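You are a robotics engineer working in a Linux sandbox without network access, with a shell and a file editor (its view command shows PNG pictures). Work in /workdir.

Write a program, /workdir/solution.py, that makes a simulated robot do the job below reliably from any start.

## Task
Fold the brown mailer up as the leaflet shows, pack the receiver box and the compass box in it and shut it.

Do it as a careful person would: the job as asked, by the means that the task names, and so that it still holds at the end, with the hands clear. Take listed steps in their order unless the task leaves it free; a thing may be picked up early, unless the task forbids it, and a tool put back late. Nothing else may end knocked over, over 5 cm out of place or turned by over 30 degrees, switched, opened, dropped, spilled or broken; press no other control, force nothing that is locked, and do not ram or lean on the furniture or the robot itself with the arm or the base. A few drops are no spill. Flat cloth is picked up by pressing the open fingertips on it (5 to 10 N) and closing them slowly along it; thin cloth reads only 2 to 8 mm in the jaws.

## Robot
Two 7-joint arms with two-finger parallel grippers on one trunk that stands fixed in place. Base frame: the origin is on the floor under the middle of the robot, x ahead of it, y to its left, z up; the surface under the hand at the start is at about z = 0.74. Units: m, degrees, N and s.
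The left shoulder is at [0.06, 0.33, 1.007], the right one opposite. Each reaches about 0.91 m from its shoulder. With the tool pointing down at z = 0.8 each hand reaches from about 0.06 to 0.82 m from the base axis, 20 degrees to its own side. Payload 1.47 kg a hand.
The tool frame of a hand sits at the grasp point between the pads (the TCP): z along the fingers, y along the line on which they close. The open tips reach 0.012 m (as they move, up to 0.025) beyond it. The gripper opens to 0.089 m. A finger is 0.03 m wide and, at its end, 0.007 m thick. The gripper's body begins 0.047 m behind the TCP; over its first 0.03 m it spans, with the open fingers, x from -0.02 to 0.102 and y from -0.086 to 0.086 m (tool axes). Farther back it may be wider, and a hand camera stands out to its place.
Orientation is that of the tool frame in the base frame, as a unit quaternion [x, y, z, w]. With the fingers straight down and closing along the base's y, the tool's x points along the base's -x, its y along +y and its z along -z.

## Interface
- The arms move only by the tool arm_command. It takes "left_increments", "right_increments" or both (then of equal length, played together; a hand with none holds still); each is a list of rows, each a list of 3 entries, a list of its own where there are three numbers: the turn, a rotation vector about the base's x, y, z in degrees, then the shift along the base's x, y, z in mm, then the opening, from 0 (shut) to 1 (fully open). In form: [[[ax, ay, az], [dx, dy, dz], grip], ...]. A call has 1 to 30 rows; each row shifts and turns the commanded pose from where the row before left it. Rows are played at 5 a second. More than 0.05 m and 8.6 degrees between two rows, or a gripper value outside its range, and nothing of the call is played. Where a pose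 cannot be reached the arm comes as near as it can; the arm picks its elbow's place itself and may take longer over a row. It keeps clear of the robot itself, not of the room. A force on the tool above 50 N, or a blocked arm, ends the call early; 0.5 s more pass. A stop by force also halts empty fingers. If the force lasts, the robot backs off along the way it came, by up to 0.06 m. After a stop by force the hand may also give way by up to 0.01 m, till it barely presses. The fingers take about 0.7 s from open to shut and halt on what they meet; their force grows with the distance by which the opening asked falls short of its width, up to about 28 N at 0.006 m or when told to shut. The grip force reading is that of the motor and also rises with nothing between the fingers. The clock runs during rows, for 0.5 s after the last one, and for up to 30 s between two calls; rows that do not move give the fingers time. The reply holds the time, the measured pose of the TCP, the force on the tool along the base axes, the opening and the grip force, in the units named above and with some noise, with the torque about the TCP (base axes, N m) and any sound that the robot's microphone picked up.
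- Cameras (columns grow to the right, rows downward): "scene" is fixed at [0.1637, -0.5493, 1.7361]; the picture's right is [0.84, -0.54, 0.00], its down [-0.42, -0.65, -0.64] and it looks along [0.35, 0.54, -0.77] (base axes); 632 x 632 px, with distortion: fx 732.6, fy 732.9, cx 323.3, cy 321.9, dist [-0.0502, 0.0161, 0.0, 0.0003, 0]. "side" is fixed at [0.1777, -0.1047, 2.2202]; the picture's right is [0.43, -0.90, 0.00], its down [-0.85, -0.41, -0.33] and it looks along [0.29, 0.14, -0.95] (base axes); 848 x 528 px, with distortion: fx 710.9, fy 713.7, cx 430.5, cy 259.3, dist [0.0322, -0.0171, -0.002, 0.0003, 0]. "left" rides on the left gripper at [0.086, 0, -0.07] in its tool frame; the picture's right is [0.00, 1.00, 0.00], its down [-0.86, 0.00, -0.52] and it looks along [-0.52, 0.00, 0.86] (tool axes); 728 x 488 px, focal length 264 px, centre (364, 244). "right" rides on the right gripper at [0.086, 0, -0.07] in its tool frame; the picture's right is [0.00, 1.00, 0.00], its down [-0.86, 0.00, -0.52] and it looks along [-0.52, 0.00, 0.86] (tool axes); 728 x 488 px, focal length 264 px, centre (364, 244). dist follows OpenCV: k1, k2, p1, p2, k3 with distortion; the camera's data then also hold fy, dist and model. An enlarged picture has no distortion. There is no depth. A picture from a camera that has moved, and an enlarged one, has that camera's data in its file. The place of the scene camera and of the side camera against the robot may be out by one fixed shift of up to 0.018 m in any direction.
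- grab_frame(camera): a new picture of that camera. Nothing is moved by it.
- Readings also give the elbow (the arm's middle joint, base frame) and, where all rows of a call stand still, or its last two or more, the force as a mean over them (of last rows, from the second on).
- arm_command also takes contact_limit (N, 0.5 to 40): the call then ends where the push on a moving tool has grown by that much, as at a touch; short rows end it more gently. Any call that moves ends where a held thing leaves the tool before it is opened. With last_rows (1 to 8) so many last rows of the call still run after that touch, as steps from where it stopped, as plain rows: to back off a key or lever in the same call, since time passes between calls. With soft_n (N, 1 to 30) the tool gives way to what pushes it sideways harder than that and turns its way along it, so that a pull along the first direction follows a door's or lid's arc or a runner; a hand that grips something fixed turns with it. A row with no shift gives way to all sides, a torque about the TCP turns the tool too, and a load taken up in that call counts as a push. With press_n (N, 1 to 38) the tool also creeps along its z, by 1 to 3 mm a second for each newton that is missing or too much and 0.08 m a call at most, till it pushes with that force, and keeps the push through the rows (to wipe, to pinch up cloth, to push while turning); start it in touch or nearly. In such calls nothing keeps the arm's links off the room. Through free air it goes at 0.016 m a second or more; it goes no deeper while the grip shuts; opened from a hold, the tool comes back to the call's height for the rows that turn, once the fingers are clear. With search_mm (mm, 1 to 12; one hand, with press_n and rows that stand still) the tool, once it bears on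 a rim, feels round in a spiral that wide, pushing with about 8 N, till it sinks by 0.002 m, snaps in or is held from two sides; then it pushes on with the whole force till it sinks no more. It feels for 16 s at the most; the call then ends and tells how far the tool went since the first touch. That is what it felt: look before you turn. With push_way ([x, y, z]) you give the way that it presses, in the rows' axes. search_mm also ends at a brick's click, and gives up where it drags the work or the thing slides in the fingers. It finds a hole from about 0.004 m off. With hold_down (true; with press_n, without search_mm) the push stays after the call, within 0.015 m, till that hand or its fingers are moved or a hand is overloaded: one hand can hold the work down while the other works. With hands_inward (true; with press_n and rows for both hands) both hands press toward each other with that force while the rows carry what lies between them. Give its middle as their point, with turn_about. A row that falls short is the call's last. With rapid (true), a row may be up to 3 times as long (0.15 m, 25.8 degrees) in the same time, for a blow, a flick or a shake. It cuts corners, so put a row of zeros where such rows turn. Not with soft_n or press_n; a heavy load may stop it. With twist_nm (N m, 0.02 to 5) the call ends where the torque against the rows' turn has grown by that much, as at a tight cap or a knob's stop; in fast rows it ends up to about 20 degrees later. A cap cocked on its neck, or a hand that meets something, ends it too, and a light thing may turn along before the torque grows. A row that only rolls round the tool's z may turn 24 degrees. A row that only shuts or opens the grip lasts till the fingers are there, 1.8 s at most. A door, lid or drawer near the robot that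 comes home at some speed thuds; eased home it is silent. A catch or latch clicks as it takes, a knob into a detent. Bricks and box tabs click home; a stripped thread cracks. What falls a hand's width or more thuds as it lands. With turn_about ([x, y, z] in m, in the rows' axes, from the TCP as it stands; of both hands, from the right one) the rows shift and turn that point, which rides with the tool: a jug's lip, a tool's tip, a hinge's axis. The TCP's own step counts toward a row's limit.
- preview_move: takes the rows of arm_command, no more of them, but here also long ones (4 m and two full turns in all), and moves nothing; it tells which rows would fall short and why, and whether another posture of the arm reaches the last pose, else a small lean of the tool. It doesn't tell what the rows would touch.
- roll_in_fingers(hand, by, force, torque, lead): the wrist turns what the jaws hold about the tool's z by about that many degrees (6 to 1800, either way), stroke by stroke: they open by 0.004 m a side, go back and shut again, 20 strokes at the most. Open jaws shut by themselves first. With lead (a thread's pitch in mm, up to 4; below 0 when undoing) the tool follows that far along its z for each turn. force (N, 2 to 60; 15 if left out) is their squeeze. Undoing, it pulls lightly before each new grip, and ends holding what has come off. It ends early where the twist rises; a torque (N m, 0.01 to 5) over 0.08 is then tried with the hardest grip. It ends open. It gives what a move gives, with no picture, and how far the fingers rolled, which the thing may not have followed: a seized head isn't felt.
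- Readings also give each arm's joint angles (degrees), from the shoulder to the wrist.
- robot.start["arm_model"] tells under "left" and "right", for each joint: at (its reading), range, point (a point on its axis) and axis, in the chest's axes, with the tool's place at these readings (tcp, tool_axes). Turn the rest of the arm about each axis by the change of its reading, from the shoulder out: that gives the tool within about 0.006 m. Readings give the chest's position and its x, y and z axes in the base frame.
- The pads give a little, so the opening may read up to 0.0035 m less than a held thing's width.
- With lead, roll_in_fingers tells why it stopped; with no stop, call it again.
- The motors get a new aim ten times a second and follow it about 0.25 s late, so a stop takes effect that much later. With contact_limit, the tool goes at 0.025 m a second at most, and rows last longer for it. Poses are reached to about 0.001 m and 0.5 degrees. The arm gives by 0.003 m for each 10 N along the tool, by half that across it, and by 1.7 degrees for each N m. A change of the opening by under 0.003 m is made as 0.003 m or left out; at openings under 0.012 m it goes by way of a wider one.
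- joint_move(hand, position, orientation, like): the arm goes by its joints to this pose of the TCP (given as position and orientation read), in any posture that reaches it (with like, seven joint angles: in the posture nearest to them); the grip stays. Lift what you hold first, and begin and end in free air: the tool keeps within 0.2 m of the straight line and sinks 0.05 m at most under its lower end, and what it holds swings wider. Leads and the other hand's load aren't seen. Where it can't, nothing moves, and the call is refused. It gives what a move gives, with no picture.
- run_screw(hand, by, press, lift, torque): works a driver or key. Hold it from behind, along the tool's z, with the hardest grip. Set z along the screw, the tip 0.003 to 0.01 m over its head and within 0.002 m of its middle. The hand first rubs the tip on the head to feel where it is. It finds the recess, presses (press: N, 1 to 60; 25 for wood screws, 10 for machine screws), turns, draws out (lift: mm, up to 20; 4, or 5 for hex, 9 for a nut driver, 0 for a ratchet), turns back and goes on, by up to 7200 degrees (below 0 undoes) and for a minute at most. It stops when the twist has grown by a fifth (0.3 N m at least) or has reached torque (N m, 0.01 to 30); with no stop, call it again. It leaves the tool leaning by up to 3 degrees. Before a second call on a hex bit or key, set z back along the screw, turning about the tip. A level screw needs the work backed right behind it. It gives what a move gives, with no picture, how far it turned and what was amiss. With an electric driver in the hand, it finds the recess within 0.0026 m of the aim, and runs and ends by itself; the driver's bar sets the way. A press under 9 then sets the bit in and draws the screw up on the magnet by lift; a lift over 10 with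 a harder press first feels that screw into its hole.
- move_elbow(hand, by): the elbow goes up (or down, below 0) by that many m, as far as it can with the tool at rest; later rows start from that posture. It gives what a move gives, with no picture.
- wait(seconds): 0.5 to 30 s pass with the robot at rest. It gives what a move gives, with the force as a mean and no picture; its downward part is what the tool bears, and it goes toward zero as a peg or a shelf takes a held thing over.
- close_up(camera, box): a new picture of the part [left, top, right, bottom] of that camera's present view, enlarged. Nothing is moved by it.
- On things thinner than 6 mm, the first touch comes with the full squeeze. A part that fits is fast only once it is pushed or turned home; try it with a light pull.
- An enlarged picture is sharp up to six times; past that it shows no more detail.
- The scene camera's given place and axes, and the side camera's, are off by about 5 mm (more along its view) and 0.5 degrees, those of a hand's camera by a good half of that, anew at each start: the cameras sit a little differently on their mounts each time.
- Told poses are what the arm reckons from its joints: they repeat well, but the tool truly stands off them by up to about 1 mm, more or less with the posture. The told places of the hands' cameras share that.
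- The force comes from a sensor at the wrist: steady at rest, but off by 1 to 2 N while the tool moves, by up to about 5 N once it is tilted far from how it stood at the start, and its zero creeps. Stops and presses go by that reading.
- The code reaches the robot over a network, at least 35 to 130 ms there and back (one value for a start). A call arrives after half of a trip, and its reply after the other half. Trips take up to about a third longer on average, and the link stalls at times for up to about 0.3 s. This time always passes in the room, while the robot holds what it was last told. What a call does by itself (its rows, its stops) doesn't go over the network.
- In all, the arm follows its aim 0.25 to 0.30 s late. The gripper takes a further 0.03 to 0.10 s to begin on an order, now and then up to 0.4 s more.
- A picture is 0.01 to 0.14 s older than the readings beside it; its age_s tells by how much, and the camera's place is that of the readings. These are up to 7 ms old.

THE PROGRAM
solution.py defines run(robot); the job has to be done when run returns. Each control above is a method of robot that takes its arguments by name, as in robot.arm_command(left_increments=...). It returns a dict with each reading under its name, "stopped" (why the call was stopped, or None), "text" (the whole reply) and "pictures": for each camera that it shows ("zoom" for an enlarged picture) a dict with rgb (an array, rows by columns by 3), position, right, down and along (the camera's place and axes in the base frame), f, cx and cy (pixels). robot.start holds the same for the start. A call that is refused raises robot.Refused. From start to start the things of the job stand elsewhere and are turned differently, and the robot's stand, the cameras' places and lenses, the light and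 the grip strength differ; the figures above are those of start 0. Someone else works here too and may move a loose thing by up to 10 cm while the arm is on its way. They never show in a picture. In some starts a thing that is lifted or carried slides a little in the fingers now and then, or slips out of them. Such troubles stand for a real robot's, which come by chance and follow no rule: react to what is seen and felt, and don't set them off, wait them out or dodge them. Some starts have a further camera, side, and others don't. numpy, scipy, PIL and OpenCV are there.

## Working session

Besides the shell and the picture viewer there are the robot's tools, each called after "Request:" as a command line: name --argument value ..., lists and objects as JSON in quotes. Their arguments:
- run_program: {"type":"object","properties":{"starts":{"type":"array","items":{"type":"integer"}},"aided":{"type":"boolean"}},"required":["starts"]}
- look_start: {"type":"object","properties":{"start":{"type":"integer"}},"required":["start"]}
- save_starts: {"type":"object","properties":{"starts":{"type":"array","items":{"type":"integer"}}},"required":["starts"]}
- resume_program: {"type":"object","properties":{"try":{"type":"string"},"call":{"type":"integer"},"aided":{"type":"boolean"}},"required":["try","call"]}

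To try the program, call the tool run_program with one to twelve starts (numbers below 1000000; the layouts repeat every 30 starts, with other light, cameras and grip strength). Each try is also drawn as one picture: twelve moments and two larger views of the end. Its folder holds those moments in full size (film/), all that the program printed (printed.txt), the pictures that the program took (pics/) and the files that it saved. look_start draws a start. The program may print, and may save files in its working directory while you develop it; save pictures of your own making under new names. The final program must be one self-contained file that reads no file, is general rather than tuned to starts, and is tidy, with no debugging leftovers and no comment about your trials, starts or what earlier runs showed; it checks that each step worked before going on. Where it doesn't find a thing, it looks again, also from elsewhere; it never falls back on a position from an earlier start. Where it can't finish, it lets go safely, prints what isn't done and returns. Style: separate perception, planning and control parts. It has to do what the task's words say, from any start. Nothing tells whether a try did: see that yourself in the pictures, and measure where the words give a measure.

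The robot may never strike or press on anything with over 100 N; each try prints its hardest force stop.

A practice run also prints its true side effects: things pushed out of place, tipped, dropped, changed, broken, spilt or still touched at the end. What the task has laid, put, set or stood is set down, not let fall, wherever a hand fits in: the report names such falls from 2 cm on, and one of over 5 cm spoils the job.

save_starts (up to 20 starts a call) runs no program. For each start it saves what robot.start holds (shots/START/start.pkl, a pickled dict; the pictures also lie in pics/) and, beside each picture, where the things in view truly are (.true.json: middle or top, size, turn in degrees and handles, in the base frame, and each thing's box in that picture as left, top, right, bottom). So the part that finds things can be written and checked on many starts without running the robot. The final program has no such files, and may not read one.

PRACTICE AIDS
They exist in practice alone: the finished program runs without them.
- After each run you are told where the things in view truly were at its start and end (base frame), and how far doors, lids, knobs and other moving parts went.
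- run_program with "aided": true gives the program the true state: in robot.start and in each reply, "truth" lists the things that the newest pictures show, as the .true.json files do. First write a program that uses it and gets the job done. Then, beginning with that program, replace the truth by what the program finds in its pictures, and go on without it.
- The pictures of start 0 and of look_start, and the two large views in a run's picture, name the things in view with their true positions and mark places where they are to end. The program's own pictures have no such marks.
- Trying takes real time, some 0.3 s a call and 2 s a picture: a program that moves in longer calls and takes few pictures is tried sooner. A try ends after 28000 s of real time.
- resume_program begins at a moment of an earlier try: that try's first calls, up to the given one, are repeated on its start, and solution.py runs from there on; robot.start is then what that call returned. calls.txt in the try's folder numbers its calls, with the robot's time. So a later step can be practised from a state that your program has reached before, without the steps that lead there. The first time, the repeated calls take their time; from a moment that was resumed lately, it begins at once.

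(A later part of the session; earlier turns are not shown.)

```bash
cd /workdir && cat src/a_geometry.py src/c_plan.py
```

```text
"""Folds the brown mailer, packs the receiver box and the compass box, and shuts it.

Lengths are in mm, angles in degrees and forces in N. The mailer's own frame lies on the
table under the middle of its base: x along the long side, y toward the lid, z up.
"""
from collections import namedtuple
from functools import partial
from itertools import chain, product

import cv2
import numpy as np
from scipy.optimize import least_squares
from scipy.spatial.distance import cdist
from scipy.spatial.transform import Rotation

# ======================================================================================
# Geometry
# ======================================================================================

X, Y, UP = np.eye(3)
HANDS = ("left", "right")
SIDE = {"left": -1, "right": 1}
OUTWARD = {"left": Y, "right": -Y}
OTHER = {"left": "right", "right": "left"}
TABLE = 740.0
JAW = 88.9
CAMERA_PLACE, CAMERA_TILT = np.array([86.0, 0, -70]), 31.2

CARD = 3.0
HALF_LENGTH, HALF_WIDTH = 93.2, 56.5
WALL = 59.0
EAR_X, WING_X = 90.0, 82.0
WALL_TOP, INNER_WALL = 6.8, 55.0
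LID = 109.5
LID_CREASE = np.array([0, HALF_WIDTH, CARD / 2 + WALL])

Pose = namedtuple("Pose", "p R gap")


class Trouble(Exception):
    """A step has not worked."""


def sin(a):
    return np.sin(np.radians(a))


def cos(a):
    return np.cos(np.radians(a))


def vec(*v):
    return np.array(v, float)


def unit(v):
    return np.asarray(v, float) / np.linalg.norm(v)


def wrap(a, period=360):
    return (a + period / 2) % period - period / 2


def turn(axis, angle):
    return Rotation.from_rotvec(unit(axis) * angle, degrees=True).as_matrix()


def turn_between(R0, R1):
    return Rotation.from_matrix(R1 @ R0.T).as_rotvec(degrees=True)


def steps(a, b, size):
    return np.linspace(a, b, int(np.ceil(abs(b - a) / size)) + 1)


def apart(a, b):
    """The most by which two poses differ, in mm or degrees."""
    return max(np.linalg.norm(a.p - b.p), np.linalg.norm(turn_between(a.R, b.R)), abs(a.gap - b.gap))


def shifted(pose, by):
    return pose._replace(p=pose.p + by)


def swung(pose, point, axis, angle):
    """The pose turned about the line through point along axis."""
    R = turn(axis, angle)
    return Pose(point + R @ (pose.p - point), R @ pose.R, pose.gap)


def mirrored(pose, side):
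    """A pose planned for the mailer's left side, for the given side."""
    if side < 0:
        return pose
    flip = np.diag([-1.0, 1, 1])
    return Pose(flip @ pose.p, flip @ pose.R @ np.diag([1.0, -1, 1]), pose.gap)


class Place:
    """Where a thing lies, how it is turned, and how high it is over the table."""

    def __init__(self, x, y, yaw, height=0.0):
        self.x, self.y, self.yaw, self.height = float(x), float(y), float(yaw), height
        self.origin, self.R = vec(x, y, TABLE + height), turn(UP, yaw)

    def point(self, p):
        return self.origin + np.asarray(p, float) @ self.R.T

    def local(self, p):
        return (np.asarray(p, float) - self.origin) @ self.R

    def pose(self, pose):
        return Pose(self.point(pose.p), self.R @ pose.R, pose.gap)

    def near(self, other, distance, angle):
        return np.hypot(self.x - other.x, self.y - other.y) < distance and abs(wrap(self.yaw - other.yaw)) < angle

    def moved(self, x, y, yaw=0.0, height=0.0):
        return Place(*self.point((x, y, 0))[:2], self.yaw + yaw, self.height + height)


# ======================================================================================
# Planning: the arms' postures, and the fingers' paths in the mailer's frame
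# ======================================================================================

HAND_SHAPE = [((0, 0, 8), (0, 0, -25), 16), ((0, -36, -45), (0, 36, -45), 17), ((0, -25, -72), (0, 25, -72), 28),
              ((0, 0, -105), (0, 0, -260), 48), ((40, 0, -120), (92, 0, -85), 18), ((-35, 0, -100), (-35, 0, -115), 22)]
LEAST_BEND = 38
BOX_ROOM = 55
LANE = 265
CARRY_HEIGHT, OVER_WALL = 15, 76
BESIDE_NOTCH = -42
MAILER_LOOKS = np.array([((-60, 130, 300), (-30, 40, 0)), ((-110, 200, 260), (-50, 60, 0)), ((-20, 200, 380), (0, 80, 0))])
Block = namedtuple("Block", "place low high")


def clearance(spheres, block):
    """The least distance between a set of spheres and a block."""
    centres = block.place.local(spheres[:, :3])
    return (np.linalg.norm(centres - np.clip(centres, block.low, block.high), axis=1) - spheres[:, 3]).min()


def separation(a, b):
    """The least distance between two sets of spheres."""
    return (cdist(a[:, :3], b[:, :3]) - a[:, 3:] - b[:, 3]).min()


def chained(links):
    """Spheres (x, y, z, radius) along links that are given by their ends and their radius."""
    return np.array([[*centre, radius] for a, b, radius in links for centre in np.linspace(a, b, 6)])


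def hand_body(p, R):
    return chained((p + R @ a, p + R @ b, radius) for a, b, radius in HAND_SHAPE)


class Kinematics:
    """One arm's joints."""

    def __init__(self, start, hand):
        model, chest = start["arm_model"][hand], np.array(start["chest position"]) * 1000
        frame = np.array(start["chest axes"]).T
        self.side, self.zero, self.range = SIDE[hand], np.array(model["at"]), np.array(model["range"])
        self.range[3, 0] = LEAST_BEND
        self.points = np.array(model["point"]) @ frame.T * 1000 + chest
        self.axes = np.array([frame @ unit(a) for a in model["axis"]])
        self.tcp = frame @ np.array(model["tcp"]) * 1000 + chest
        self.tool = Rotation.from_matrix(frame @ np.array(model["tool_axes"]).T).as_matrix()

    def forward(self, q):
        """The tool's place and axes, and a point on each joint's axis with that axis."""
        turns = Rotation.from_rotvec(self.axes * np.radians(q - self.zero)[:, None]).as_matrix()
        R, t, points, axes = np.eye(3), np.zeros(3), np.empty((7, 3)), np.empty((7, 3))
        for i in range(7):
            points[i], axes[i] = R @ self.points[i] + t, R @ self.axes[i]
            R = R @ turns[i]
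            t = points[i] - R @ self.points[i]
        return R @ self.tcp + t, R @ self.tool, points, axes

    def inverse(self, pose, q, relax=0):
        """Joint angles near q for the pose, or None. The first relax steps untwist the arm."""
        q = np.array(q, float)
        for step in range(relax + 15):
            p, R, points, axes = self.forward(q)
            error = np.r_[(pose.p - p) / 300, np.radians(turn_between(R, pose.R))]
            if step >= relax and np.linalg.norm(error) < 1e-3:
                return q
            J = np.vstack([np.cross(axes, p - points).T / 300, axes.T])
            inverse = J.T @ np.linalg.inv(J @ J.T + 1e-4 * np.eye(6))
            dq = inverse @ error
            if step < relax:
                dq -= (np.eye(7) - inverse @ J) @ np.radians(q * vec(0, 0, 0.3, 0, 0.09, 0, 0.03))
            dq *= min(1, 0.4 / np.abs(dq).max())
            q = np.clip(q + np.degrees(dq), self.range[:, 0] + 2, self.range[:, 1] - 2)
        return None

    def body(self, q):
        """Spheres that cover the arm and its shut hand."""
        p, R, points, axes = self.forward(q)
        elbow, wrist, across = points[3], points[5], axes[5] * self.side
        bend = wrist - axes[4] * np.sign(axes[4] @ (wrist - elbow)) * 180
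        links = [(points[1], elbow, 62), (elbow, bend, 50), (bend, wrist - across * 70, 42),
                 (wrist - across * 70, wrist + across * 10, 48), (wrist, p - R[:, 2] * 260, 50)]
        return np.vstack([chained(links), hand_body(p, R)])

    def strain(self, q):
        margin = np.minimum(q - self.range[:, 0], self.range[:, 1] - q)
        return abs(q[2]) + 0.3 * abs(q[4]) + 0.2 * abs(q[6]) + 4 * np.maximum(0, 25 - margin).sum()

    def posture(self, poses):
        """(strain, joint angles) of the easiest posture from which all the poses can be followed."""
        away = poses[0].p - self.points[0]
        bearing = np.degrees(np.arctan2(away[1], away[0])) * self.side
        best = np.inf, None
        for (twist, bend), roll in product(((0, 60), (-80, 60), (80, 60), (-130, -60), (130, -60)), (0, -120, 120)):
            first = q = self.inverse(poses[0], (bearing, 20, 0, 80, twist, bend, roll), relax=25)
            worst = 0
            for pose in poses:
                q = None if q is None or worst > best[0] else self.inverse(pose, q)
                worst = np.inf if q is None else max(worst, self.strain(q))
            if worst < best[0]:
                best = worst, first
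        return best

    def detours(self, here, q_here, there, q_there, blocks, other):
        """How far both ends of a move by the joints may draw back, with the joint angles at its end.
        The shortest that keeps clear of the blocks and of the other arm comes first."""
        cramped = []
        for distance in (0, 70, 140, 210, 280):
            away = (UP * 0.8 - Y * self.side * 0.6) * distance
            q0, q1 = self.inverse(shifted(here, away), q_here), self.inverse(shifted(there, away), q_there)
            if distance == 0:
                q0, q1 = q_here, q_there
            if q0 is None or q1 is None:
                break
            swept = np.vstack([self.body(q) for q in np.linspace(q0, q1, 20)])
            room = min(separation(swept, other), *(clearance(swept, block) for block in blocks))
            if room > 25:
                yield away, q1
            else:
                cramped.append((room - distance / 100, away, q1))
        yield from (option[1:] for option in sorted(cramped, key=lambda option: -option[0]))


def tip_depth(gap):
    """How far the fingertips reach beyond the TCP at this opening."""
    return np.sqrt(55 ** 2 - (gap / 2 - 9) ** 2) - 30.2


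def aimed(wrist, camera):
    """Tool axes for the directions from the fingertips to the wrist and to the camera's side."""
    z = -unit(wrist)
    x = unit(camera - z * (camera @ z))
    return np.column_stack([x, np.cross(z, x), z])


def leaning(toward, angle):
    return UP * cos(angle) + unit(toward) * sin(angle)


def tips_at(point, R, gap=0.0, offset=(0, 0, 0)):
    """The pose that puts the middle of the fingertips, plus an offset in tool axes, at the point."""
    return Pose(point - R @ (vec(0, 0, tip_depth(gap)) + offset), R, gap)


def touching(point, normal, R):
    """The pose in which the shut fingertips, pushing along normal, touch a plane at the point."""
    corners = np.array([(x, y, -4) for x in (-12, 12) for y in (-6.5, 6.5)])
    n = R.T @ normal
    reach = corners @ n
    weights = np.exp((reach - reach.max()) / 2)
    corner = weights @ corners / weights.sum()
    return tips_at(point, R, 0.0, corner + n * (reach.max() - corner @ n + 4 * np.hypot(n[0], n[2])))


def viewpoint(eye, target, up):
    """The pose in which the hand's camera looks from eye at target, with up at the picture's top."""
    along = unit(target - eye)
    R = aimed(-along, up) @ turn(Y, CAMERA_TILT)
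    return Pose(eye - R @ CAMERA_PLACE, R, 0.0)


def flap_axes(outward, angle):
    """Along a flap that is raised by angle, and the way it goes on."""
    return outward * cos(angle) + UP * sin(angle), UP * cos(angle) - outward * sin(angle)


def edge_lift(angle, radius, camera, roll=0.0):
    """The fingers' flat side, leaning over the front wall's edge, carries that edge up by friction.
    They follow the wall's first turn by the share roll."""
    R = aimed(leaning(Y, 6 + roll * min(angle, 20)), camera)
    along, ahead = flap_axes(-Y, angle)
    edge = vec(BESIDE_NOTCH, -HALF_WIDTH, CARD / 2) + along * radius - ahead * CARD / 2
    return tips_at(edge, R, 0.0, (0, 6.5 * np.sign(R[:, 1] @ Y), 0))


def flap_push(hinge, outward, length, angle, lean, depth, gap=0.0):
    """The fingers' narrow side pushes a flap up: first on its edge, then on its face."""
    R = aimed(leaning(outward, lean), outward)
    along, ahead = flap_axes(outward, angle)
    if angle < 90 - lean:
        pose = tips_at(hinge + along * length - ahead * CARD / 2, R, gap, (-16, 0, -4 - depth))
    else:
        pose = tips_at(hinge + along * (length - depth) - ahead * (4 + CARD / 2), R, gap, (-12, 0, -4))
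    floor = touching(UP, -UP, R).p[2]
    return shifted(pose, UP * max(0, floor - pose.p[2]))


def front_wall_push(angle):
    return flap_push(vec(BESIDE_NOTCH, -HALF_WIDTH, CARD / 2), -Y, WALL, angle,
                     np.interp(angle, (20, 60), (22, 30)), np.interp(angle, (45, 65, 90, 120), (7, 18, 20, 12)), 24.0)


def front_wall_way():
    """The fingers swing the front wall up and overfold it."""
    return [shifted(front_wall_push(15), -Y * 15), *(front_wall_push(a) for a in steps(15, 145, 4))]


def front_wall_pinch(x, lean, angle=90, gap=0.0):
    """The jaws astride the front wall, from the left; the wall stands at angle."""
    pose = tips_at(vec(x, -HALF_WIDTH, 30), aimed(leaning(-X, lean), X))._replace(gap=gap)
    return swung(pose, vec(0, -HALF_WIDTH, CARD / 2), X, 90 - angle)


def card_press(x, y, wrist, gap=0.0):
    """The fingertips on the flat card, leaning over their narrow side."""
    pose = touching(vec(x, y, CARD), -UP, aimed(wrist, wrist * vec(1, 1, 0)))
    return Pose(pose.p + pose.R[:, 2] * (tip_depth(0) - tip_depth(gap)), pose.R, gap)


def blank_press():
    """The fingertips on the base, across the crease from where the front wall is raised."""
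    return card_press(BESIDE_NOTCH, 10, vec(-0.55, 0.4, 1))


def lid_push(angle):
    """The fingers lie under the lid's left wing and swing the lid and the back wall forward."""
    along, ahead = flap_axes(Y, angle)
    wrist = leaning(-X, 60)
    crossing = vec(-128, HALF_WIDTH, CARD / 2) + along * 126.5 - ahead * 20
    pose = tips_at(crossing - wrist * 25 / sin(60), aimed(wrist, UP))
    floor = touching(UP * 2, -UP, pose.R).p[2]
    return shifted(pose, UP * max(0, floor - pose.p[2]))


def lid_press(angle):
    """The fingertips press on the lid near its hinge and overfold the back wall."""
    along, ahead = flap_axes(Y, angle)
    return touching(vec(-66, HALF_WIDTH, CARD / 2) + along * 88 - ahead * CARD / 2, ahead, aimed(vec(-0.75, 0.3, 0.6), UP))


def corner_push(hinge, inward, angle, radius, R):
    """The fingertips swing a flap that points to the left round an upright crease."""
    along, ahead = -X * cos(angle) + inward * sin(angle), X * sin(angle) + inward * cos(angle)
    return touching(hinge + along * radius - ahead * CARD / 2, ahead, R)


def ear_push(end, angle, wall):
    """Folds in the left ear of the front wall (end -1) or the back wall (end 1)."""
    rise, inward = flap_axes(end * Y, wall)
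    R = aimed(leaning(-X, 50) - Y * (0.15 if end > 0 else 0), -Y)
    return corner_push(vec(-EAR_X, end * HALF_WIDTH, CARD / 2) + rise * 22, inward, angle, 40, R)


def wall_pinch(y, height, lean, gap=0.0):
    """The jaws astride the left ears or the finished left wall."""
    return tips_at(vec(-EAR_X, y, height), aimed(leaning(-Y, lean), -Y))._replace(gap=gap)


def side_wall_lift(angle):
    """The right-hand finger's back lies under the left side wall's end and raises it."""
    along, ahead = flap_axes(-X, angle)
    lean, reach = np.interp(angle, (45, 90), (40, 30)), WALL + WALL_TOP + INNER_WALL
    R, gap = aimed(leaning(-X, lean), -Y), 14.0
    inward = np.sign(R[:, 1] @ X)
    depth = np.interp(angle, (20, 45), (15, 18))
    hinge = vec(-HALF_LENGTH, -28, CARD / 2) - ahead * CARD / 2
    if angle < 90 - lean:
        pose = tips_at(hinge + along * reach, R, gap, (0, inward * (gap / 2 + 10), -depth))
    else:
        pose = tips_at(hinge + along * (reach - depth), R, gap, (0, inward * (gap / 2 + 6.5), 0))
    floor = tips_at(UP * 2, R, gap, (0, -inward * (gap / 2 + 6.5), 0)).p[2]
    return shifted(pose, UP * max(0, floor - pose.p[2]))


def side_wall_roll(angle):
    """One finger rolls the left inner wall over by angle while the other backs the outer wall."""
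    fold = vec(-HALF_LENGTH, -28, CARD / 2 + WALL)
    top = min(angle, 90)
    hinge = fold + (UP * cos(top) + X * sin(top)) * WALL_TOP
    along, ahead = UP * cos(angle) + X * sin(angle), X * cos(angle) - UP * sin(angle)
    contact = hinge + along * np.interp(angle, (0, 90, 120, 160), (37, 35, 37, 46)) - ahead * CARD / 2
    lean = np.interp(angle, (0, 90, 160), (30, 20, -5))
    R = aimed(leaning(-X, lean), -Y)
    inward = np.sign(R[:, 1] @ X)
    edge = np.interp(angle, (60, 80), (6.5, 0))
    back = -HALF_LENGTH - np.interp(angle, (80, 110, 145, 160), (10, CARD / 2, CARD / 2, 5))
    gap = max(14.0 if angle < 90 else 0.0, (contact[0] - back) / cos(lean) - edge)
    return tips_at(contact, R, gap, (0, inward * (gap / 2 + edge), 0))


def curled_wall_lift(angle):
    """The jaws, set as half way through the roll, raise a side wall that has sprung back curled."""
    return swung(side_wall_roll(75), vec(-HALF_LENGTH, 0, CARD / 2), Y, angle - 90)


def wall_top_press():
    """The fingertips on top of the left wall, to press its tabs home."""
    return tips_at(vec(-EAR_X, -15, WALL + CARD + 1), aimed(UP, -Y))


def box_grasp(place, width):
    """The jaws shut across a box that stands at this place."""
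    return tips_at(place.point(UP * 6), aimed(UP, place.R @ X), width)._replace(gap=0.0)


def box_touch(spot):
    """The fingertips low over a spot in or beside the mailer, leaning away from its walls and its lid."""
    away = spot - np.clip(spot, vec(-HALF_LENGTH, -HALF_WIDTH, 0), vec(HALF_LENGTH, HALF_WIDTH, 0))
    if away.any():
        return touching(spot + UP * 10, -UP, aimed(leaning(away, 25), away))
    return touching(np.clip(spot, (-55, -25, 12), (55, 20, 12)), -UP, aimed(leaning(-Y, 12), -Y))


def low_way(start, goal, yaw):
    """The places that a box passes just over the table while it turns by yaw."""
    count = int(max(np.linalg.norm(goal - start.origin) / 60, abs(yaw) / 45)) + 2
    return [Place(*p[:2], start.yaw + a, CARRY_HEIGHT) for p, a in zip(np.linspace(start.origin, goal, count), np.linspace(0, yaw, count))]


def parking_ways(box, spot):
    """For either way of gripping a box, the places that it passes on its way aside."""
    return [[start, *low_way(start, spot.origin, 0)] for start in (box, box.moved(0, 0, 180))]


def packing_ways(box, mailer, slot):
    """For each way of gripping and turning a box, the places that it passes: out round the lid's wing,
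    in to the side wall, and over that to above the slot, which is an x in the mailer's frame."""
    x, y, _ = mailer.local(box.origin)
    side, ways = np.sign(x), []
    for yaw in wrap(mailer.yaw - 90 - box.yaw, 180) + vec(-180, 0, 180):
        last = np.clip(yaw, -25, 25)
        start = Place(box.x, box.y, mailer.yaw - 90 - yaw)
        out = low_way(start, mailer.point((side * max(abs(x), LANE), y, 0)), 0)
        along = low_way(out[-1], mailer.point((side * LANE, -15, 0)), yaw - last)
        over = [mailer.moved(side * 165, -15, -90 - last, CARRY_HEIGHT), mailer.moved(side * 150, -15, -90 - last, OVER_WALL),
                mailer.moved(slot, -5, -90, OVER_WALL)]
        ways.append([start, *out, *along[1:], *over])
    return ways


def lid_axes(angle):
    """Along the lid, and the way it shuts; at 0 it stands upright."""
    return flap_axes(Y, 90 + angle)


def tuck_pinch(angle, lid=0.0, gap=0.0):
    """The jaws on the tuck flap's left end."""
    along, _ = lid_axes(lid + angle)
    crease = LID_CREASE + lid_axes(lid)[0] * LID
    return tips_at(crease + along * 27 - X * 48, aimed(-X, -along))._replace(gap=gap)


def wing_push(angle, lid):
    """Folds in the left wing of the lid."""
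    rise, inward = lid_axes(lid)
    return corner_push(LID_CREASE - X * WING_X + rise * 60, inward, angle, 35, aimed(leaning(-X, 80), -Y))


def wall_press():
    """The fingers lie on the left wall's top, clear of the wing."""
    R = aimed(leaning(-X, 68), -Y)
    return tips_at(vec(-90, -12, WALL + CARD), R, 0.0, (0, -6.5 * np.sign(R[:, 1] @ UP), 0))


def lid_shut(lid, tuck=None, lean=0.0):
    """The rear fingertip bears on the lid; with tuck, the front one folds the tuck flap that far."""
    along, ahead = lid_axes(lid)
    crease, reach = LID_CREASE + along * LID - X * 12, 27
    rear, gap = crease - along * reach - ahead * CARD / 2, 85.0
    if tuck is not None:
        along, ahead = lid_axes(lid + tuck)
        gap, lean = np.linalg.norm(crease + along * reach - ahead * CARD / 2 - rear), lid + tuck / 2 - 90
    R = aimed(leaning(-Y, lean), X)
    return tips_at(rear, R, gap, (0, np.sign(R[:, 1] @ Y) * gap / 2, 0))


def raising_strain(models, place, holder):
    """How hard it is on the arms to raise the front wall of a blank at this place while this hand holds it down."""
    def at(*poses):
        return [place.pose(mirrored(pose, SIDE[holder])) for pose in poses]
    holding, working = models[holder], models[OTHER[holder]]
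    held, q_held = holding.posture(at(blank_press()))
    if q_held is None:
        return np.inf
    lifts = [at(shifted(edge_lift(0, WALL, camera), UP * 110), edge_lift(52, WALL, camera)) for camera in (X, -X)]
    lifted, q = min(map(working.posture, lifts), key=lambda posture: posture[0])
    if q is None:
        return np.inf
    cramped = max(0, 25 - separation(holding.body(q_held), working.body(q)))
    push = at(*front_wall_way()[::3])
    return max(held, lifted, working.posture([shifted(push[0], UP * 70), *push])[0]) + 3 * cramped


def drag_way(start, goal):
    """The places that the mailer passes: first it is slid, then it is turned."""
    slide = np.linspace((start.x, start.y), (goal.x, goal.y), 6)
    return [Place(x, y, start.yaw) for x, y in slide] + \
           [Place(goal.x, goal.y, start.yaw + a) for a in steps(0, wrap(goal.yaw - start.yaw), 10)[1:]]


def dragging_way(models, start, goal, by_wall):
    """The hand that drags the mailer, the right one unless that is hard, and its poses."""
    grasp = front_wall_pinch(-30, 0, 83) if by_wall else tips_at(vec(0, 30, CARD), aimed(UP, X), 76)
    paths = [[place.pose(pose) for place in drag_way(start, goal)] for pose in (grasp, swung(grasp, grasp.p, grasp.R[:, 2], 180))]
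    return min(product(HANDS, paths), key=lambda way: models[way[0]].posture(way[1])[0] + 60 * (way[0] == "left"))


def patch(place, x0, x1, y0, y1):
    return place.point([(x0, y0, 0), (x1, y0, 0), (x1, y1, 0), (x0, y1, 0)])


def inner_place(table, goal):
    """Where the mailer goes once its lid no longer lies on the table."""
    return Place(max(510, table.edge + 95), goal.y, goal.yaw)


def crowding(table, places):
    """By how much the blank at these places comes too near to what stands on the table."""
    outline = np.vstack([np.c_[panel.outline, np.zeros(len(panel.outline))] for panel in MAILER.panels.values()])
    return max(0, 24 - table.at(table.room, np.vstack([place.point(outline) for place in places])).min())


def blank_ground(start, goal):
    """The parts of the table that the blank passes over."""
    blank = [face for face in faces(MAILER, State(Place(0, 0, 0), {})) if np.ptp(face[:, 2]) == 0]
    return [place.point(face) for place in drag_way(start, goal) for face in blank]


def needed_ground(table, start, goal):
    """The parts of the table that the mailer and the fingers sweep, from the front wall's raising on."""
    ground = blank_ground(start, goal) + [patch(start, -85, 85, -180, -110), patch(goal, -270, -120, 150, 220)]
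    ground += [patch(place, -220, 220, -70, 70) for place in drag_way(goal, inner_place(table, goal))]
    return ground + [patch(inner_place(table, goal), *span) for span in ((-290, 290, -95, 100), (-170, 170, 100, 140))]


def raising_place(table, models, start):
    """The nearest place toward the middle at which the arms can raise the front wall with ease."""
    for share in steps(0, 1, 0.25):
        place = Place(start.x - share * max(0, start.x - 550), start.y * (1 - share), start.yaw)
        if not (share and crowding(table, [place])) and any(raising_strain(models, place, holder) < 90 for holder in HANDS):
            return place
    return start


def folding_place(table, start, boxes):
    """Where to lay the blank: front wall toward the robot, clear of what is on the table."""
    def cost(goal):
        free = table.distance(table.cover(needed_ground(table, start, goal)))
        in_the_way = sum(table.at(free, [box.origin])[0] < BOX_ROOM for box in boxes)
        off_middle = abs(goal.y) + 0.4 * abs(goal.x - 490) + max(0, table.edge + 90 - goal.x)
        return 40 * crowding(table, drag_way(start, goal)[2:]) + 60 * in_the_way + off_middle
    return min((Place(table.edge + x, y, -90) for x in (58, 70, 85, 100, 120) for y in range(-75, 76, 25)), key=cost)


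def parking_place(table, ground, box, hand):
    """The nearest spot on the hand's side where the box is out of the way, or None if it is so already."""
    free = table.distance(table.cover(ground))
    if table.at(free, [box.origin])[0] >= BOX_ROOM:
        return None
    shoulder = vec(60, 0, TABLE) + OUTWARD[hand] * 330
    short = np.maximum(0, BOX_ROOM + 20 - free) + np.maximum(0, 75 - table.room) + np.maximum(0, table.edge + 65 - table.GRID[..., 0])
    far = np.maximum(0, np.linalg.norm(table.GRID - shoulder, axis=2) - 680)
    cost = 20 * (short + far) + np.linalg.norm(table.GRID - box.origin, axis=2)
    return Place(*table.GRID.reshape(-1, 3)[cost.argmin(), :2], box.yaw)
```

```bash
cd /workdir && cat src/d_control.py src/z_dev.py; cat dev/lg.sh
```

```text
# ======================================================================================
# Control
# ======================================================================================

class Arms:
    """Moves the hands through poses in the base frame and keeps the newest readings."""

    def __init__(self, robot):
        self.robot, self.reading = robot, robot.start
        self.aim = {hand: self.pose(hand) for hand in HANDS}
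        self.zero = {hand: np.zeros(3) for hand in HANDS}
        self.model = {hand: Kinematics(robot.start, hand) for hand in HANDS}
        self.trail = {hand: [] for hand in HANDS}
        self.clicks = 0

    def pose(self, hand):
        r = self.reading
        return Pose(np.array(r[hand + "_position"]) * 1000,
                    Rotation.from_quat(r[hand + "_orientation"]).as_matrix(), r[hand + "_opening"] * 1000)

    def force(self, hand):
        return self.reading[hand + "_force"] - self.zero[hand]

    def joints(self, hand):
        return np.array(self.reading[hand + "_joint angles"])

    def call(self, name, **arguments):
        try:
            self.reading = getattr(self.robot, name)(**arguments)
        except self.robot.Refused as refusal:
            raise Trouble(f"the robot refused {name}: {refusal}") from None
        self.clicks += sum(line.count("click") for line in self.reading["text"].splitlines() if line.startswith("heard"))

    def body(self, hand):
        return self.model[hand].body(self.joints(hand))

    def picture(self, hand):
        self.wait(0.5)
        return self.robot.grab_frame(camera=hand)["pictures"][hand]

    def resume(self, hand):
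        self.aim[hand] = self.pose(hand)._replace(gap=self.aim[hand].gap)

    @staticmethod
    def rows(last, poses, pace):
        """The path cut into steps that are no longer than pace."""
        for goal in poses:
            twist = turn_between(last.R, goal.R)
            count = int(np.ceil(max(np.linalg.norm(goal.p - last.p) / pace, np.linalg.norm(twist) / min(8, pace), 1e-6)))
            for t in np.arange(1, count + 1) / count:
                yield Pose(last.p + t * (goal.p - last.p), Rotation.from_rotvec(twist * t, degrees=True).as_matrix() @ last.R,
                           last.gap + t * (goal.gap - last.gap))
            last = goal

    @staticmethod
    def increment(old, new):
        return [turn_between(old.R, new.R).round(4).tolist(), (new.p - old.p).round(3).tolist(), float(np.clip(new.gap / JAW, 0, 1))]

    def note(self, hand, poses):
        """Keeps the way that the hand has come, without its loops."""
        trail = self.trail[hand]
        for pose in poses:
            met = next((i for i, old in enumerate(trail) if np.abs(old.p - pose.p).max() < 6 and apart(old, pose) < 6), None)
            trail[:] = trail + [pose] if met is None else trail[:met + 1]

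    def follow(self, hand, poses, pace=25, settle=0, **options):
        """Plays the path; tells whether it was played to its end."""
        rows = list(self.rows(self.aim[hand], poses, pace))
        rows += rows[-1:] * settle
        while rows:
            batch, rows, borne = [self.aim[hand], *rows[:30]], rows[30:], self.force(OTHER[hand])
            increments = [self.increment(old, new) for old, new in zip(batch, batch[1:])]
            self.call("arm_command", **{hand + "_increments": increments}, **options)
            self.aim[hand], stop = batch[-1], self.reading["stopped"] or ""
            if not stop and "out of reach" not in self.reading["text"]:
                self.note(hand, batch)
                continue
            reached = int(np.argmin([apart(pose, self.pose(hand)._replace(gap=pose.gap)) for pose in batch]))
            self.note(hand, batch[:reached + 1])
            self.aim[hand] = batch[reached]
            self.resume(hand)
            if "passed its limit" in stop:
                self.resume(OTHER[hand])
            elif stop and borne[2] - self.force(OTHER[hand])[2] > 5:
                # A stop also takes the push off the hand that holds the work down.
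                self.resume(OTHER[hand])
                self.load(OTHER[hand], borne[2])
            if "held thing left" not in stop:
                return False
            rows = list(self.rows(self.aim[hand], batch[max(reached, 1):] + rows, pace))
        return True

    def retrace(self, hand):
        """Goes back the way that the hand has come since it was last clear."""
        way = self.trail[hand][::-1]
        self.follow(hand, way, pace=8)
        self.trail[hand] = []

    def move(self, hand, *poses, **options):
        if not self.follow(hand, poses, **options):
            raise Trouble(f"the {hand} hand was stopped: {self.reading['stopped'] or 'out of reach'}")

    def shift(self, hand, by, **options):
        self.move(hand, shifted(self.aim[hand], by), **options)

    def grip(self, hand, gap):
        self.move(hand, self.aim[hand]._replace(gap=gap), settle=2)

    def pinch(self, hand, least, most):
        """Shuts the jaws on something whose thickness lies between these."""
        self.grip(hand, 0)
        if not least <= self.pose(hand).gap <= most:
            raise Trouble(f"the {hand} jaws shut to {self.pose(hand).gap:.1f} mm")

    def travel(self, hand, poses, blocks):
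        """Goes by the joints, round the blocks, to the first pose, in a posture that suits all of them."""
        model, goal = self.model[hand], poses[0]
        _, q = model.posture(poses)
        if q is None:
            raise Trouble(f"the {hand} arm cannot reach")
        here = self.aim[hand]
        for away, end in model.detours(here, self.joints(hand), goal, q, blocks, self.body(OTHER[hand])):
            if apart(self.aim[hand], shifted(here, away)) > 1 and not self.follow(hand, [shifted(here, away)], pace=45):
                continue
            if abs(goal.gap - self.aim[hand].gap) > 1:
                self.grip(hand, goal.gap)
                here = here._replace(gap=goal.gap)
            try:
                self.call("joint_move", hand=hand, position=((goal.p + away) / 1000).tolist(),
                          orientation=Rotation.from_matrix(goal.R).as_quat().tolist(), like=end.tolist())
            except Trouble:
                log('refused')
                continue
            self.resume(hand)
            self.trail[hand] = []
            if self.reading["stopped"]:
                break
            if apart(self.aim[hand], goal) > 2:
                self.move(hand, goal, pace=45)
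            self.trail[hand] = []
            return
        raise Trouble(f"the {hand} arm found no free way")

    def tare(self, hand):
        self.move(hand, self.aim[hand], settle=2)
        self.zero[hand] = self.zero[hand] + self.force(hand)

    def bear(self, hand, force):
        """One step toward feeling this force on the tool."""
        self.shift(hand, (self.force(hand) - force) * vec(0.5, 0.5, 0.45), pace=2, settle=2)

    def load(self, hand, force):
        """Bears down with this force, step by step, so that what lies under the tool is not dragged along."""
        for level in (*steps(0, force, 7)[1:], force):
            self.bear(hand, UP * level)

    def steer(self, hand, point, step):
        """One step toward having the tool truly at the point, whatever the arm gives."""
        self.shift(hand, np.clip(point - self.pose(hand).p, -step, step), pace=2, settle=2)

    def relax(self, hand):
        """Takes the load off the arm where it stands."""
        self.move(hand, shifted(self.pose(hand), -UP)._replace(gap=self.aim[hand].gap), pace=4, settle=1)

    def wait(self, seconds):
        self.call("wait", seconds=seconds)


class Eyes:
    """Takes the hands' cameras to where they see, and keeps what is known of the things."""

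    def __init__(self, arms):
        self.arms, self.cameras = arms, {hand: Camera() for hand in HANDS}
        self.table, self.mailer, self.boxes = None, None, {}
        self.loose, self.unsure = set(), {}

    def blocks(self):
        """What a travelling arm has to keep clear of."""
        blocks = [Block(Place(0, 0, 0), vec(300, -2000, -50), vec(2000, 2000, 0))]
        if self.mailer:
            height = 225 if self.mailer.angles.get("back") else 65
            blocks.append(Block(self.mailer.place, vec(-140, -70, 0), vec(140, 75, height)))
        return blocks

    def expect(self, angles, loose=True):
        """Notes creases that have been folded; the loose ones are measured anew at each look."""
        self.mailer = self.mailer._replace(angles={**self.mailer.angles, **angles})
        self.loose = self.loose | set(angles) if loose else self.loose - set(angles)

    def doubt(self, crease, most=130):
        """Notes a crease that may stand at any angle up to most till the next look."""
        self.unsure[crease] = steps(most, 0, 6)

    def stand_by(self, hand):
        pose = Pose(vec(420, 0, TABLE + 260) + OUTWARD[hand] * 400, aimed(UP, X), 0.0)
        if np.linalg.norm(self.arms.aim[hand].p - pose.p) > 20:
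            self.arms.travel(hand, [pose], self.blocks())

    def view(self, hand, eye=None, target=None, up=X):
        """A picture from eye, or from where the hand is."""
        if eye is not None:
            self.arms.travel(hand, [viewpoint(eye, target, up)], self.blocks())
        return View(self.arms.picture(hand), self.cameras[hand], self.arms.body(OTHER[hand]))

    def overviews(self):
        """More and more pictures of the whole table."""
        views = []
        for ahead, aside in ((540, 240), (460, 170), (580, 340)):
            for hand in HANDS:
                spot = vec(ahead, 0, TABLE) + OUTWARD[hand] * aside
                views.append(self.view(hand, spot + UP * 450, spot - OUTWARD[hand] * 70))
            self.table = self.table or Table(views)
            yield [view.confined(self.table.edge) for view in views]

    def seek(self, what, shape, size, *known):
        """Looks for the thing over the whole table, in known pictures first. Returns its state and the pictures."""
        for views in chain(known, self.overviews()):
            fit = search_table(views, shape, size)
            log('seek ' + what, fit)
            if fit.share > 0.4 and fit.found > 20:
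                return fit.state, views
        raise Trouble(f"the {what} was not found")

    def survey(self):
        """Finds the table's edge and the blank, sets the cameras right by the blank, and finds the boxes."""
        self.mailer, views = self.seek("blank", MAILER, 240)
        middle = self.mailer.place.point((0, 50, 0))
        for hand in HANDS:
            out = OUTWARD[hand]
            self.stand_by(OTHER[hand])
            views.append(self.view(hand, middle + out * 90 + UP * 330, middle + out * 70, unit(X * 0.2 - out)))
            views.append(self.view(hand, middle - X * 30 + out * 40 + UP * 300, middle - X * 60, unit(X + out * 0.6)))
        fit = fit_outline([view.confined(self.table.edge) for view in views], MAILER, self.mailer, calibrate=True)
        log('calibrated', fit)
        boxes = {name: self.seek(name + " box", shape, 50, views)[0] for name, shape in BOXES.items()}
        self.mailer, self.boxes = fit.state, {name: state.place for name, state in boxes.items()}
        self.table.clear([(MAILER, self.mailer), *((BOXES[name], state) for name, state in boxes.items())])

    def find_mailer(self, hand, inside=False):
        """Measures the mailer's place and its loose creases, and returns the picture.
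        With inside, the look is from behind the front wall."""
        for eye, target in MAILER_LOOKS:
            mirror, back = vec(1, OUTWARD[hand][1], 1), self.mailer.place.R @ Y
            origin = self.mailer.place.origin + back * inside * max(0, 10 - (eye * mirror) @ back)
            views = [self.view(hand, origin + eye * mirror, origin + target * mirror).confined(self.table.edge)]
            for moved in (False, True):
                state = search_mailer(views, self.mailer) if moved else self.mailer
                for name in MAILER.panels:
                    if name in self.unsure or name in self.loose & {"front", "back"}:
                        angles = self.unsure.get(name, state.angles.get(name, 0) + vec(0, 4, -4, 8, -8, 12, -12, 16, -16))
                        state = state._replace(angles={**state.angles, name: search_angle(views, MAILER, state, name, angles)})
                fit = fit_outline(views, MAILER, state, sorted(self.loose | set(self.unsure)))
                log('look', fit, hand, views)
                if fit.share > 0.7 and fit.found > 50:
                    self.mailer, self.loose, self.unsure = fit.state, self.loose | set(self.unsure), {}
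                    return views[0]
        raise Trouble("the mailer was not found")

    def box_hand(self, name):
        """The hand on whose side of the mailer the box lies."""
        return "left" if self.boxes[name].y > self.mailer.place.y else "right"

    def cramped(self, box):
        """Whether the open hand would meet the standing lid or a wall at this place."""
        return "back" in self.mailer.angles and clearance(np.array([[*box.origin, 100]]), self.blocks()[-1]) < 0

    def find_box(self, hand, name):
        """Looks at the box from close by; if it has gone, over the whole table first.
        Next to the mailer it may lean or be half hidden."""
        for count, offset in enumerate((vec(-30, 0, 290), vec(-30, 0, 290), OUTWARD[hand] * 90 + UP * 280)):
            if count == 1:
                self.boxes[name] = self.seek(name + " box", BOXES[name], 50)[0].place
                self.stand_by(OTHER[hand])
            spot = self.boxes[name].origin
            view = self.view(hand, spot + offset, spot - X * 60).confined(self.table.edge)
            fit = search_box([view], BOXES[name], self.boxes[name], 120)
            log(name, fit)
            if fit.share > 0.6 and fit.found > 20 or self.cramped(fit.state.place) and fit.found > 10:
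                self.boxes[name] = fit.state.place
                return fit.state.place
        raise Trouble(f"the {name} box was not found")

    def still_there(self, hand, name):
        """Looks from where the hand is whether the box lies where it was found."""
        fit = fit_outline([self.view(hand)], BOXES[name], State(self.boxes[name], {}))
        log(name, fit)
        return fit.share > 0.35 and fit.found > 12 and fit.state.place.near(self.boxes[name], 6, 6)


from PIL import Image
import pickle, time, sys
np.set_printoptions(precision=1, suppress=True, linewidth=200, legacy='1.25')
DEV = dict(T={}, shots=[], n=0, out=[])
def say(*a): DEV['out'].append(' '.join(str(x) for x in a))
def tell(*a): say(*a); print(*a)
def _take(r):
    for t in r.get('truth') or []:
        o = DEV['T'].get(t['name'])
        if o and t['name'].endswith('box') and np.linalg.norm(np.subtract(o['centre'], t['centre'])) > .006 and not t['name'][:-4] in DEV['job'].holding.values(): say(f"   MOVED [{DEV['n']}]", t['name'], o['centre'], t['centre'], t['yaw'])
    for t in r.get('truth') or []: DEV['T'][t['name'].replace('brown mailer ', '')] = dict(t, n=DEV['n'])
_call = Arms.call
def _call2(self, name, **k):
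    _call(self, name, **k); r = self.reading; DEV['n'] += 1; _take(r)
    for l in r['text'].split('\n'):
        if 'heard' in l: say(f"   SOUND [{DEV['n']}]", l)
    if r['stopped']: say(f"   STOPPED [{DEV['n']}]", r['stopped'][:110])
    if 'out of reach' in r['text']: say(f"   REACH [{DEV['n']}]", [l for l in r['text'].split('\n') if 'out of reach' in l][0][:200])
Arms.call = _call2
_picture = Arms.picture
def _picture2(self, hand):
    p = _picture(self, hand); DEV['n'] += 1; DEV['pic'] = p; return p
Arms.picture = _picture2
def short(n): return ''.join(w[0] for w in n.split()).upper() if ' ' in n else n
def truths(): return ' '.join(f"{short(n)}={t['now']:.0f}{'' if t.get('n',0)>=DEV['n']-2 else '?'}" for n, t in sorted(DEV['T'].items()) if 'now' in t and abs(t['now']) > 1.5)
def log(tag, *what):
    j = DEV['job']; a = j.arms; T = DEV['T']; o = f"[{DEV['n']} t{a.reading['time']:.0f}] {tag}"
    if what and isinstance(what[0], Fit):
        for f in what:
            if not isinstance(f, Fit): continue
            p = f.state.place; o += f" | {p.x:.1f} {p.y:.1f} {p.yaw:.1f} n{f.found} s{f.share:.2f}"
        f = what[0]; p = f.state.place; m = T.get('brown mailer' if tag in ('look', 'seek blank', 'calibrated') else tag.replace('seek ', '').replace(' box', '') + ' box')
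        if m: o += f" err {p.local(np.array(m['centre']) * 1000)[:2]} {wrap(m['yaw'] - p.yaw, 180):.1f}"
        if tag == 'look':
            o += f" {what[1]} " + ' '.join(f"{short(n)}={v:.0f}" for n, v in f.state.angles.items() if n in j.eyes.loose or v != j.eyes.mailer.angles.get(n)) + ' || ' + truths()
            v = what[2][0]; im = DEV['pic']['rgb'].copy(); _, _, px, nr = v.contour(MAILER, f.state)
            if len(px):
                w, fo, t = find_edges(v.evidence(MAILER), px, nr, 3)
                for q, ff, tt, ww in zip(px, fo, t, w): cv2.circle(im, tuple(np.int32(q * 8)), 8, (0, 255, 0) if ff and abs(ww) < 1.5 else (255, 0, 0) if tt else (0, 0, 255), -1, shift=3)
            Image.fromarray(im).save(f"look{DEV['n']:03d}.jpg", quality=90)
        say(o); return
    if tag.startswith('inside'): return say(o, *what, *(f"| {n[0]} {j.mailer.local(np.array(T[n + ' box']['centre']) * 1000)} y{T[n + ' box']['yaw'] - j.mailer.yaw:.0f} t{T[n + ' box'].get('tilt')}" for n in BOXES if n + ' box' in T))
    if not j.eyes.mailer or not what: return say(o)
    R = j.mailer.R
    for h in what:
        p = a.pose(h)
        o += f" |{h[0]} e{(p.p - a.aim[h].p) @ R} F{a.force(h) @ R} g{p.gap:.1f}/{a.aim[h].gap:.0f}"
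    m = T.get('brown mailer')
    say(o, '|', truths(), *(('| off', j.mailer.local(np.array(m['centre']) * 1000), f"{m['yaw'] - j.mailer.yaw:.0f} tilt {m['tilt']}") if m else ()))
def snapshot(j, i):
    e = j.eyes; pl = lambda p: p and (p.x, p.y, p.yaw, p.height)
    d = dict(step=i, n=DEV['n'], cams={h: (c.mount, c.table) for h, c in e.cameras.items()}, table=e.table and e.table.__dict__, mailer=e.mailer and (pl(e.mailer.place), e.mailer.angles), loose=e.loose, unsure=e.unsure,
             boxes={n: pl(p) for n, p in e.boxes.items()}, goal=pl(j.goal), holding=dict(j.holding), aim={h: tuple(j.arms.aim[h]) for h in HANDS}, zero=j.arms.zero, trail={h: [tuple(p) for p in t] for h, t in j.arms.trail.items()}, T=DEV['T'],
             site=pl(j.site), start=pl(j.start), extra={k: v for k, v in j.__dict__.items() if k not in ('arms', 'eyes', 'goal', 'holding', 'site', 'start')})
    pickle.dump(d, open(f'step{i:02d}.pkl', 'wb'))
def restore(j, d):
    e = j.eyes; DEV['n'] = d['n']; DEV['T'] = d['T']
    for h, (m, t) in d['cams'].items(): e.cameras[h].mount, e.cameras[h].table = m, t
    e.table = Table.__new__(Table); e.table.__dict__ = d['table']; e.mailer = State(Place(*d['mailer'][0]), d['mailer'][1]); e.loose = d['loose']; e.unsure = d.get('unsure', {})
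    e.boxes = {n: Place(*p) for n, p in d['boxes'].items()}; j.goal = Place(*d['goal']); j.holding = d['holding']; j.arms.aim = {h: Pose(*p) for h, p in d['aim'].items()}; j.arms.zero = d['zero']
    j.site = d.get('site') and Place(*d['site']); j.start = d.get('start') and Place(*d['start']); j.__dict__.update(d['extra']); j.arms.trail = {h: [Pose(*p) for p in t] for h, t in d.get('trail', dict(left=[], right=[])).items()}
def run(robot):
    for t in robot.start.get('truth') or []: DEV['T'][t['name'].replace('brown mailer ', '')] = t
    j = DEV['job'] = Job(robot); t0 = time.time(); first = 0
    if SAVED:
        import base64, zlib; d = pickle.loads(zlib.decompress(base64.b64decode(SAVED))); restore(j, d); first = d['step']
    try:
        script(j, first)
    except Trouble as e:
        tell(f"TROUBLE [{DEV['n']}]", e); log('end', 'left', 'right')
    finally:
        print(f"real {time.time() - t0:.0f} s, cpu {time.process_time():.0f}")
        open('log.txt', 'w').write('\n'.join(DEV['out']) + '\n')
def go(j, first=0, last=99):
    for i, (what, step) in enumerate(j.steps()):
        if first <= i <= last:
            snapshot(j, i); say(f"== {i} {what} [{DEV['n']}]")
            if not j.attempt(what, step): j.attempt('clear', j.withdraw, False); raise Trouble('gave up')
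    if last == 99: j.attempt('clear', j.withdraw, False); tell('DONE', truths())
def script(j, first): go(j, first)
SAVED = None
#!/bin/bash
# lg.sh RUNDIR [from-step]: a short log
sed -n "/== ${2:-[0-9]*} /,\$p" /workdir/runs/$1*/log.txt | grep -v "prise \|changed by as much" | sed 's/ | off.*//; s/LLW=10?\? //; s/ \(L\|R\)\(B\|F\)E=\(89\|90\|91\)?\?//g; s/ \(L\|R\)\(IW\|OW\|WT\)=\(90\|91\)?\?//g; s/  */ /g; s/\[ /[/g' | cut -c1-${3:-200}
```

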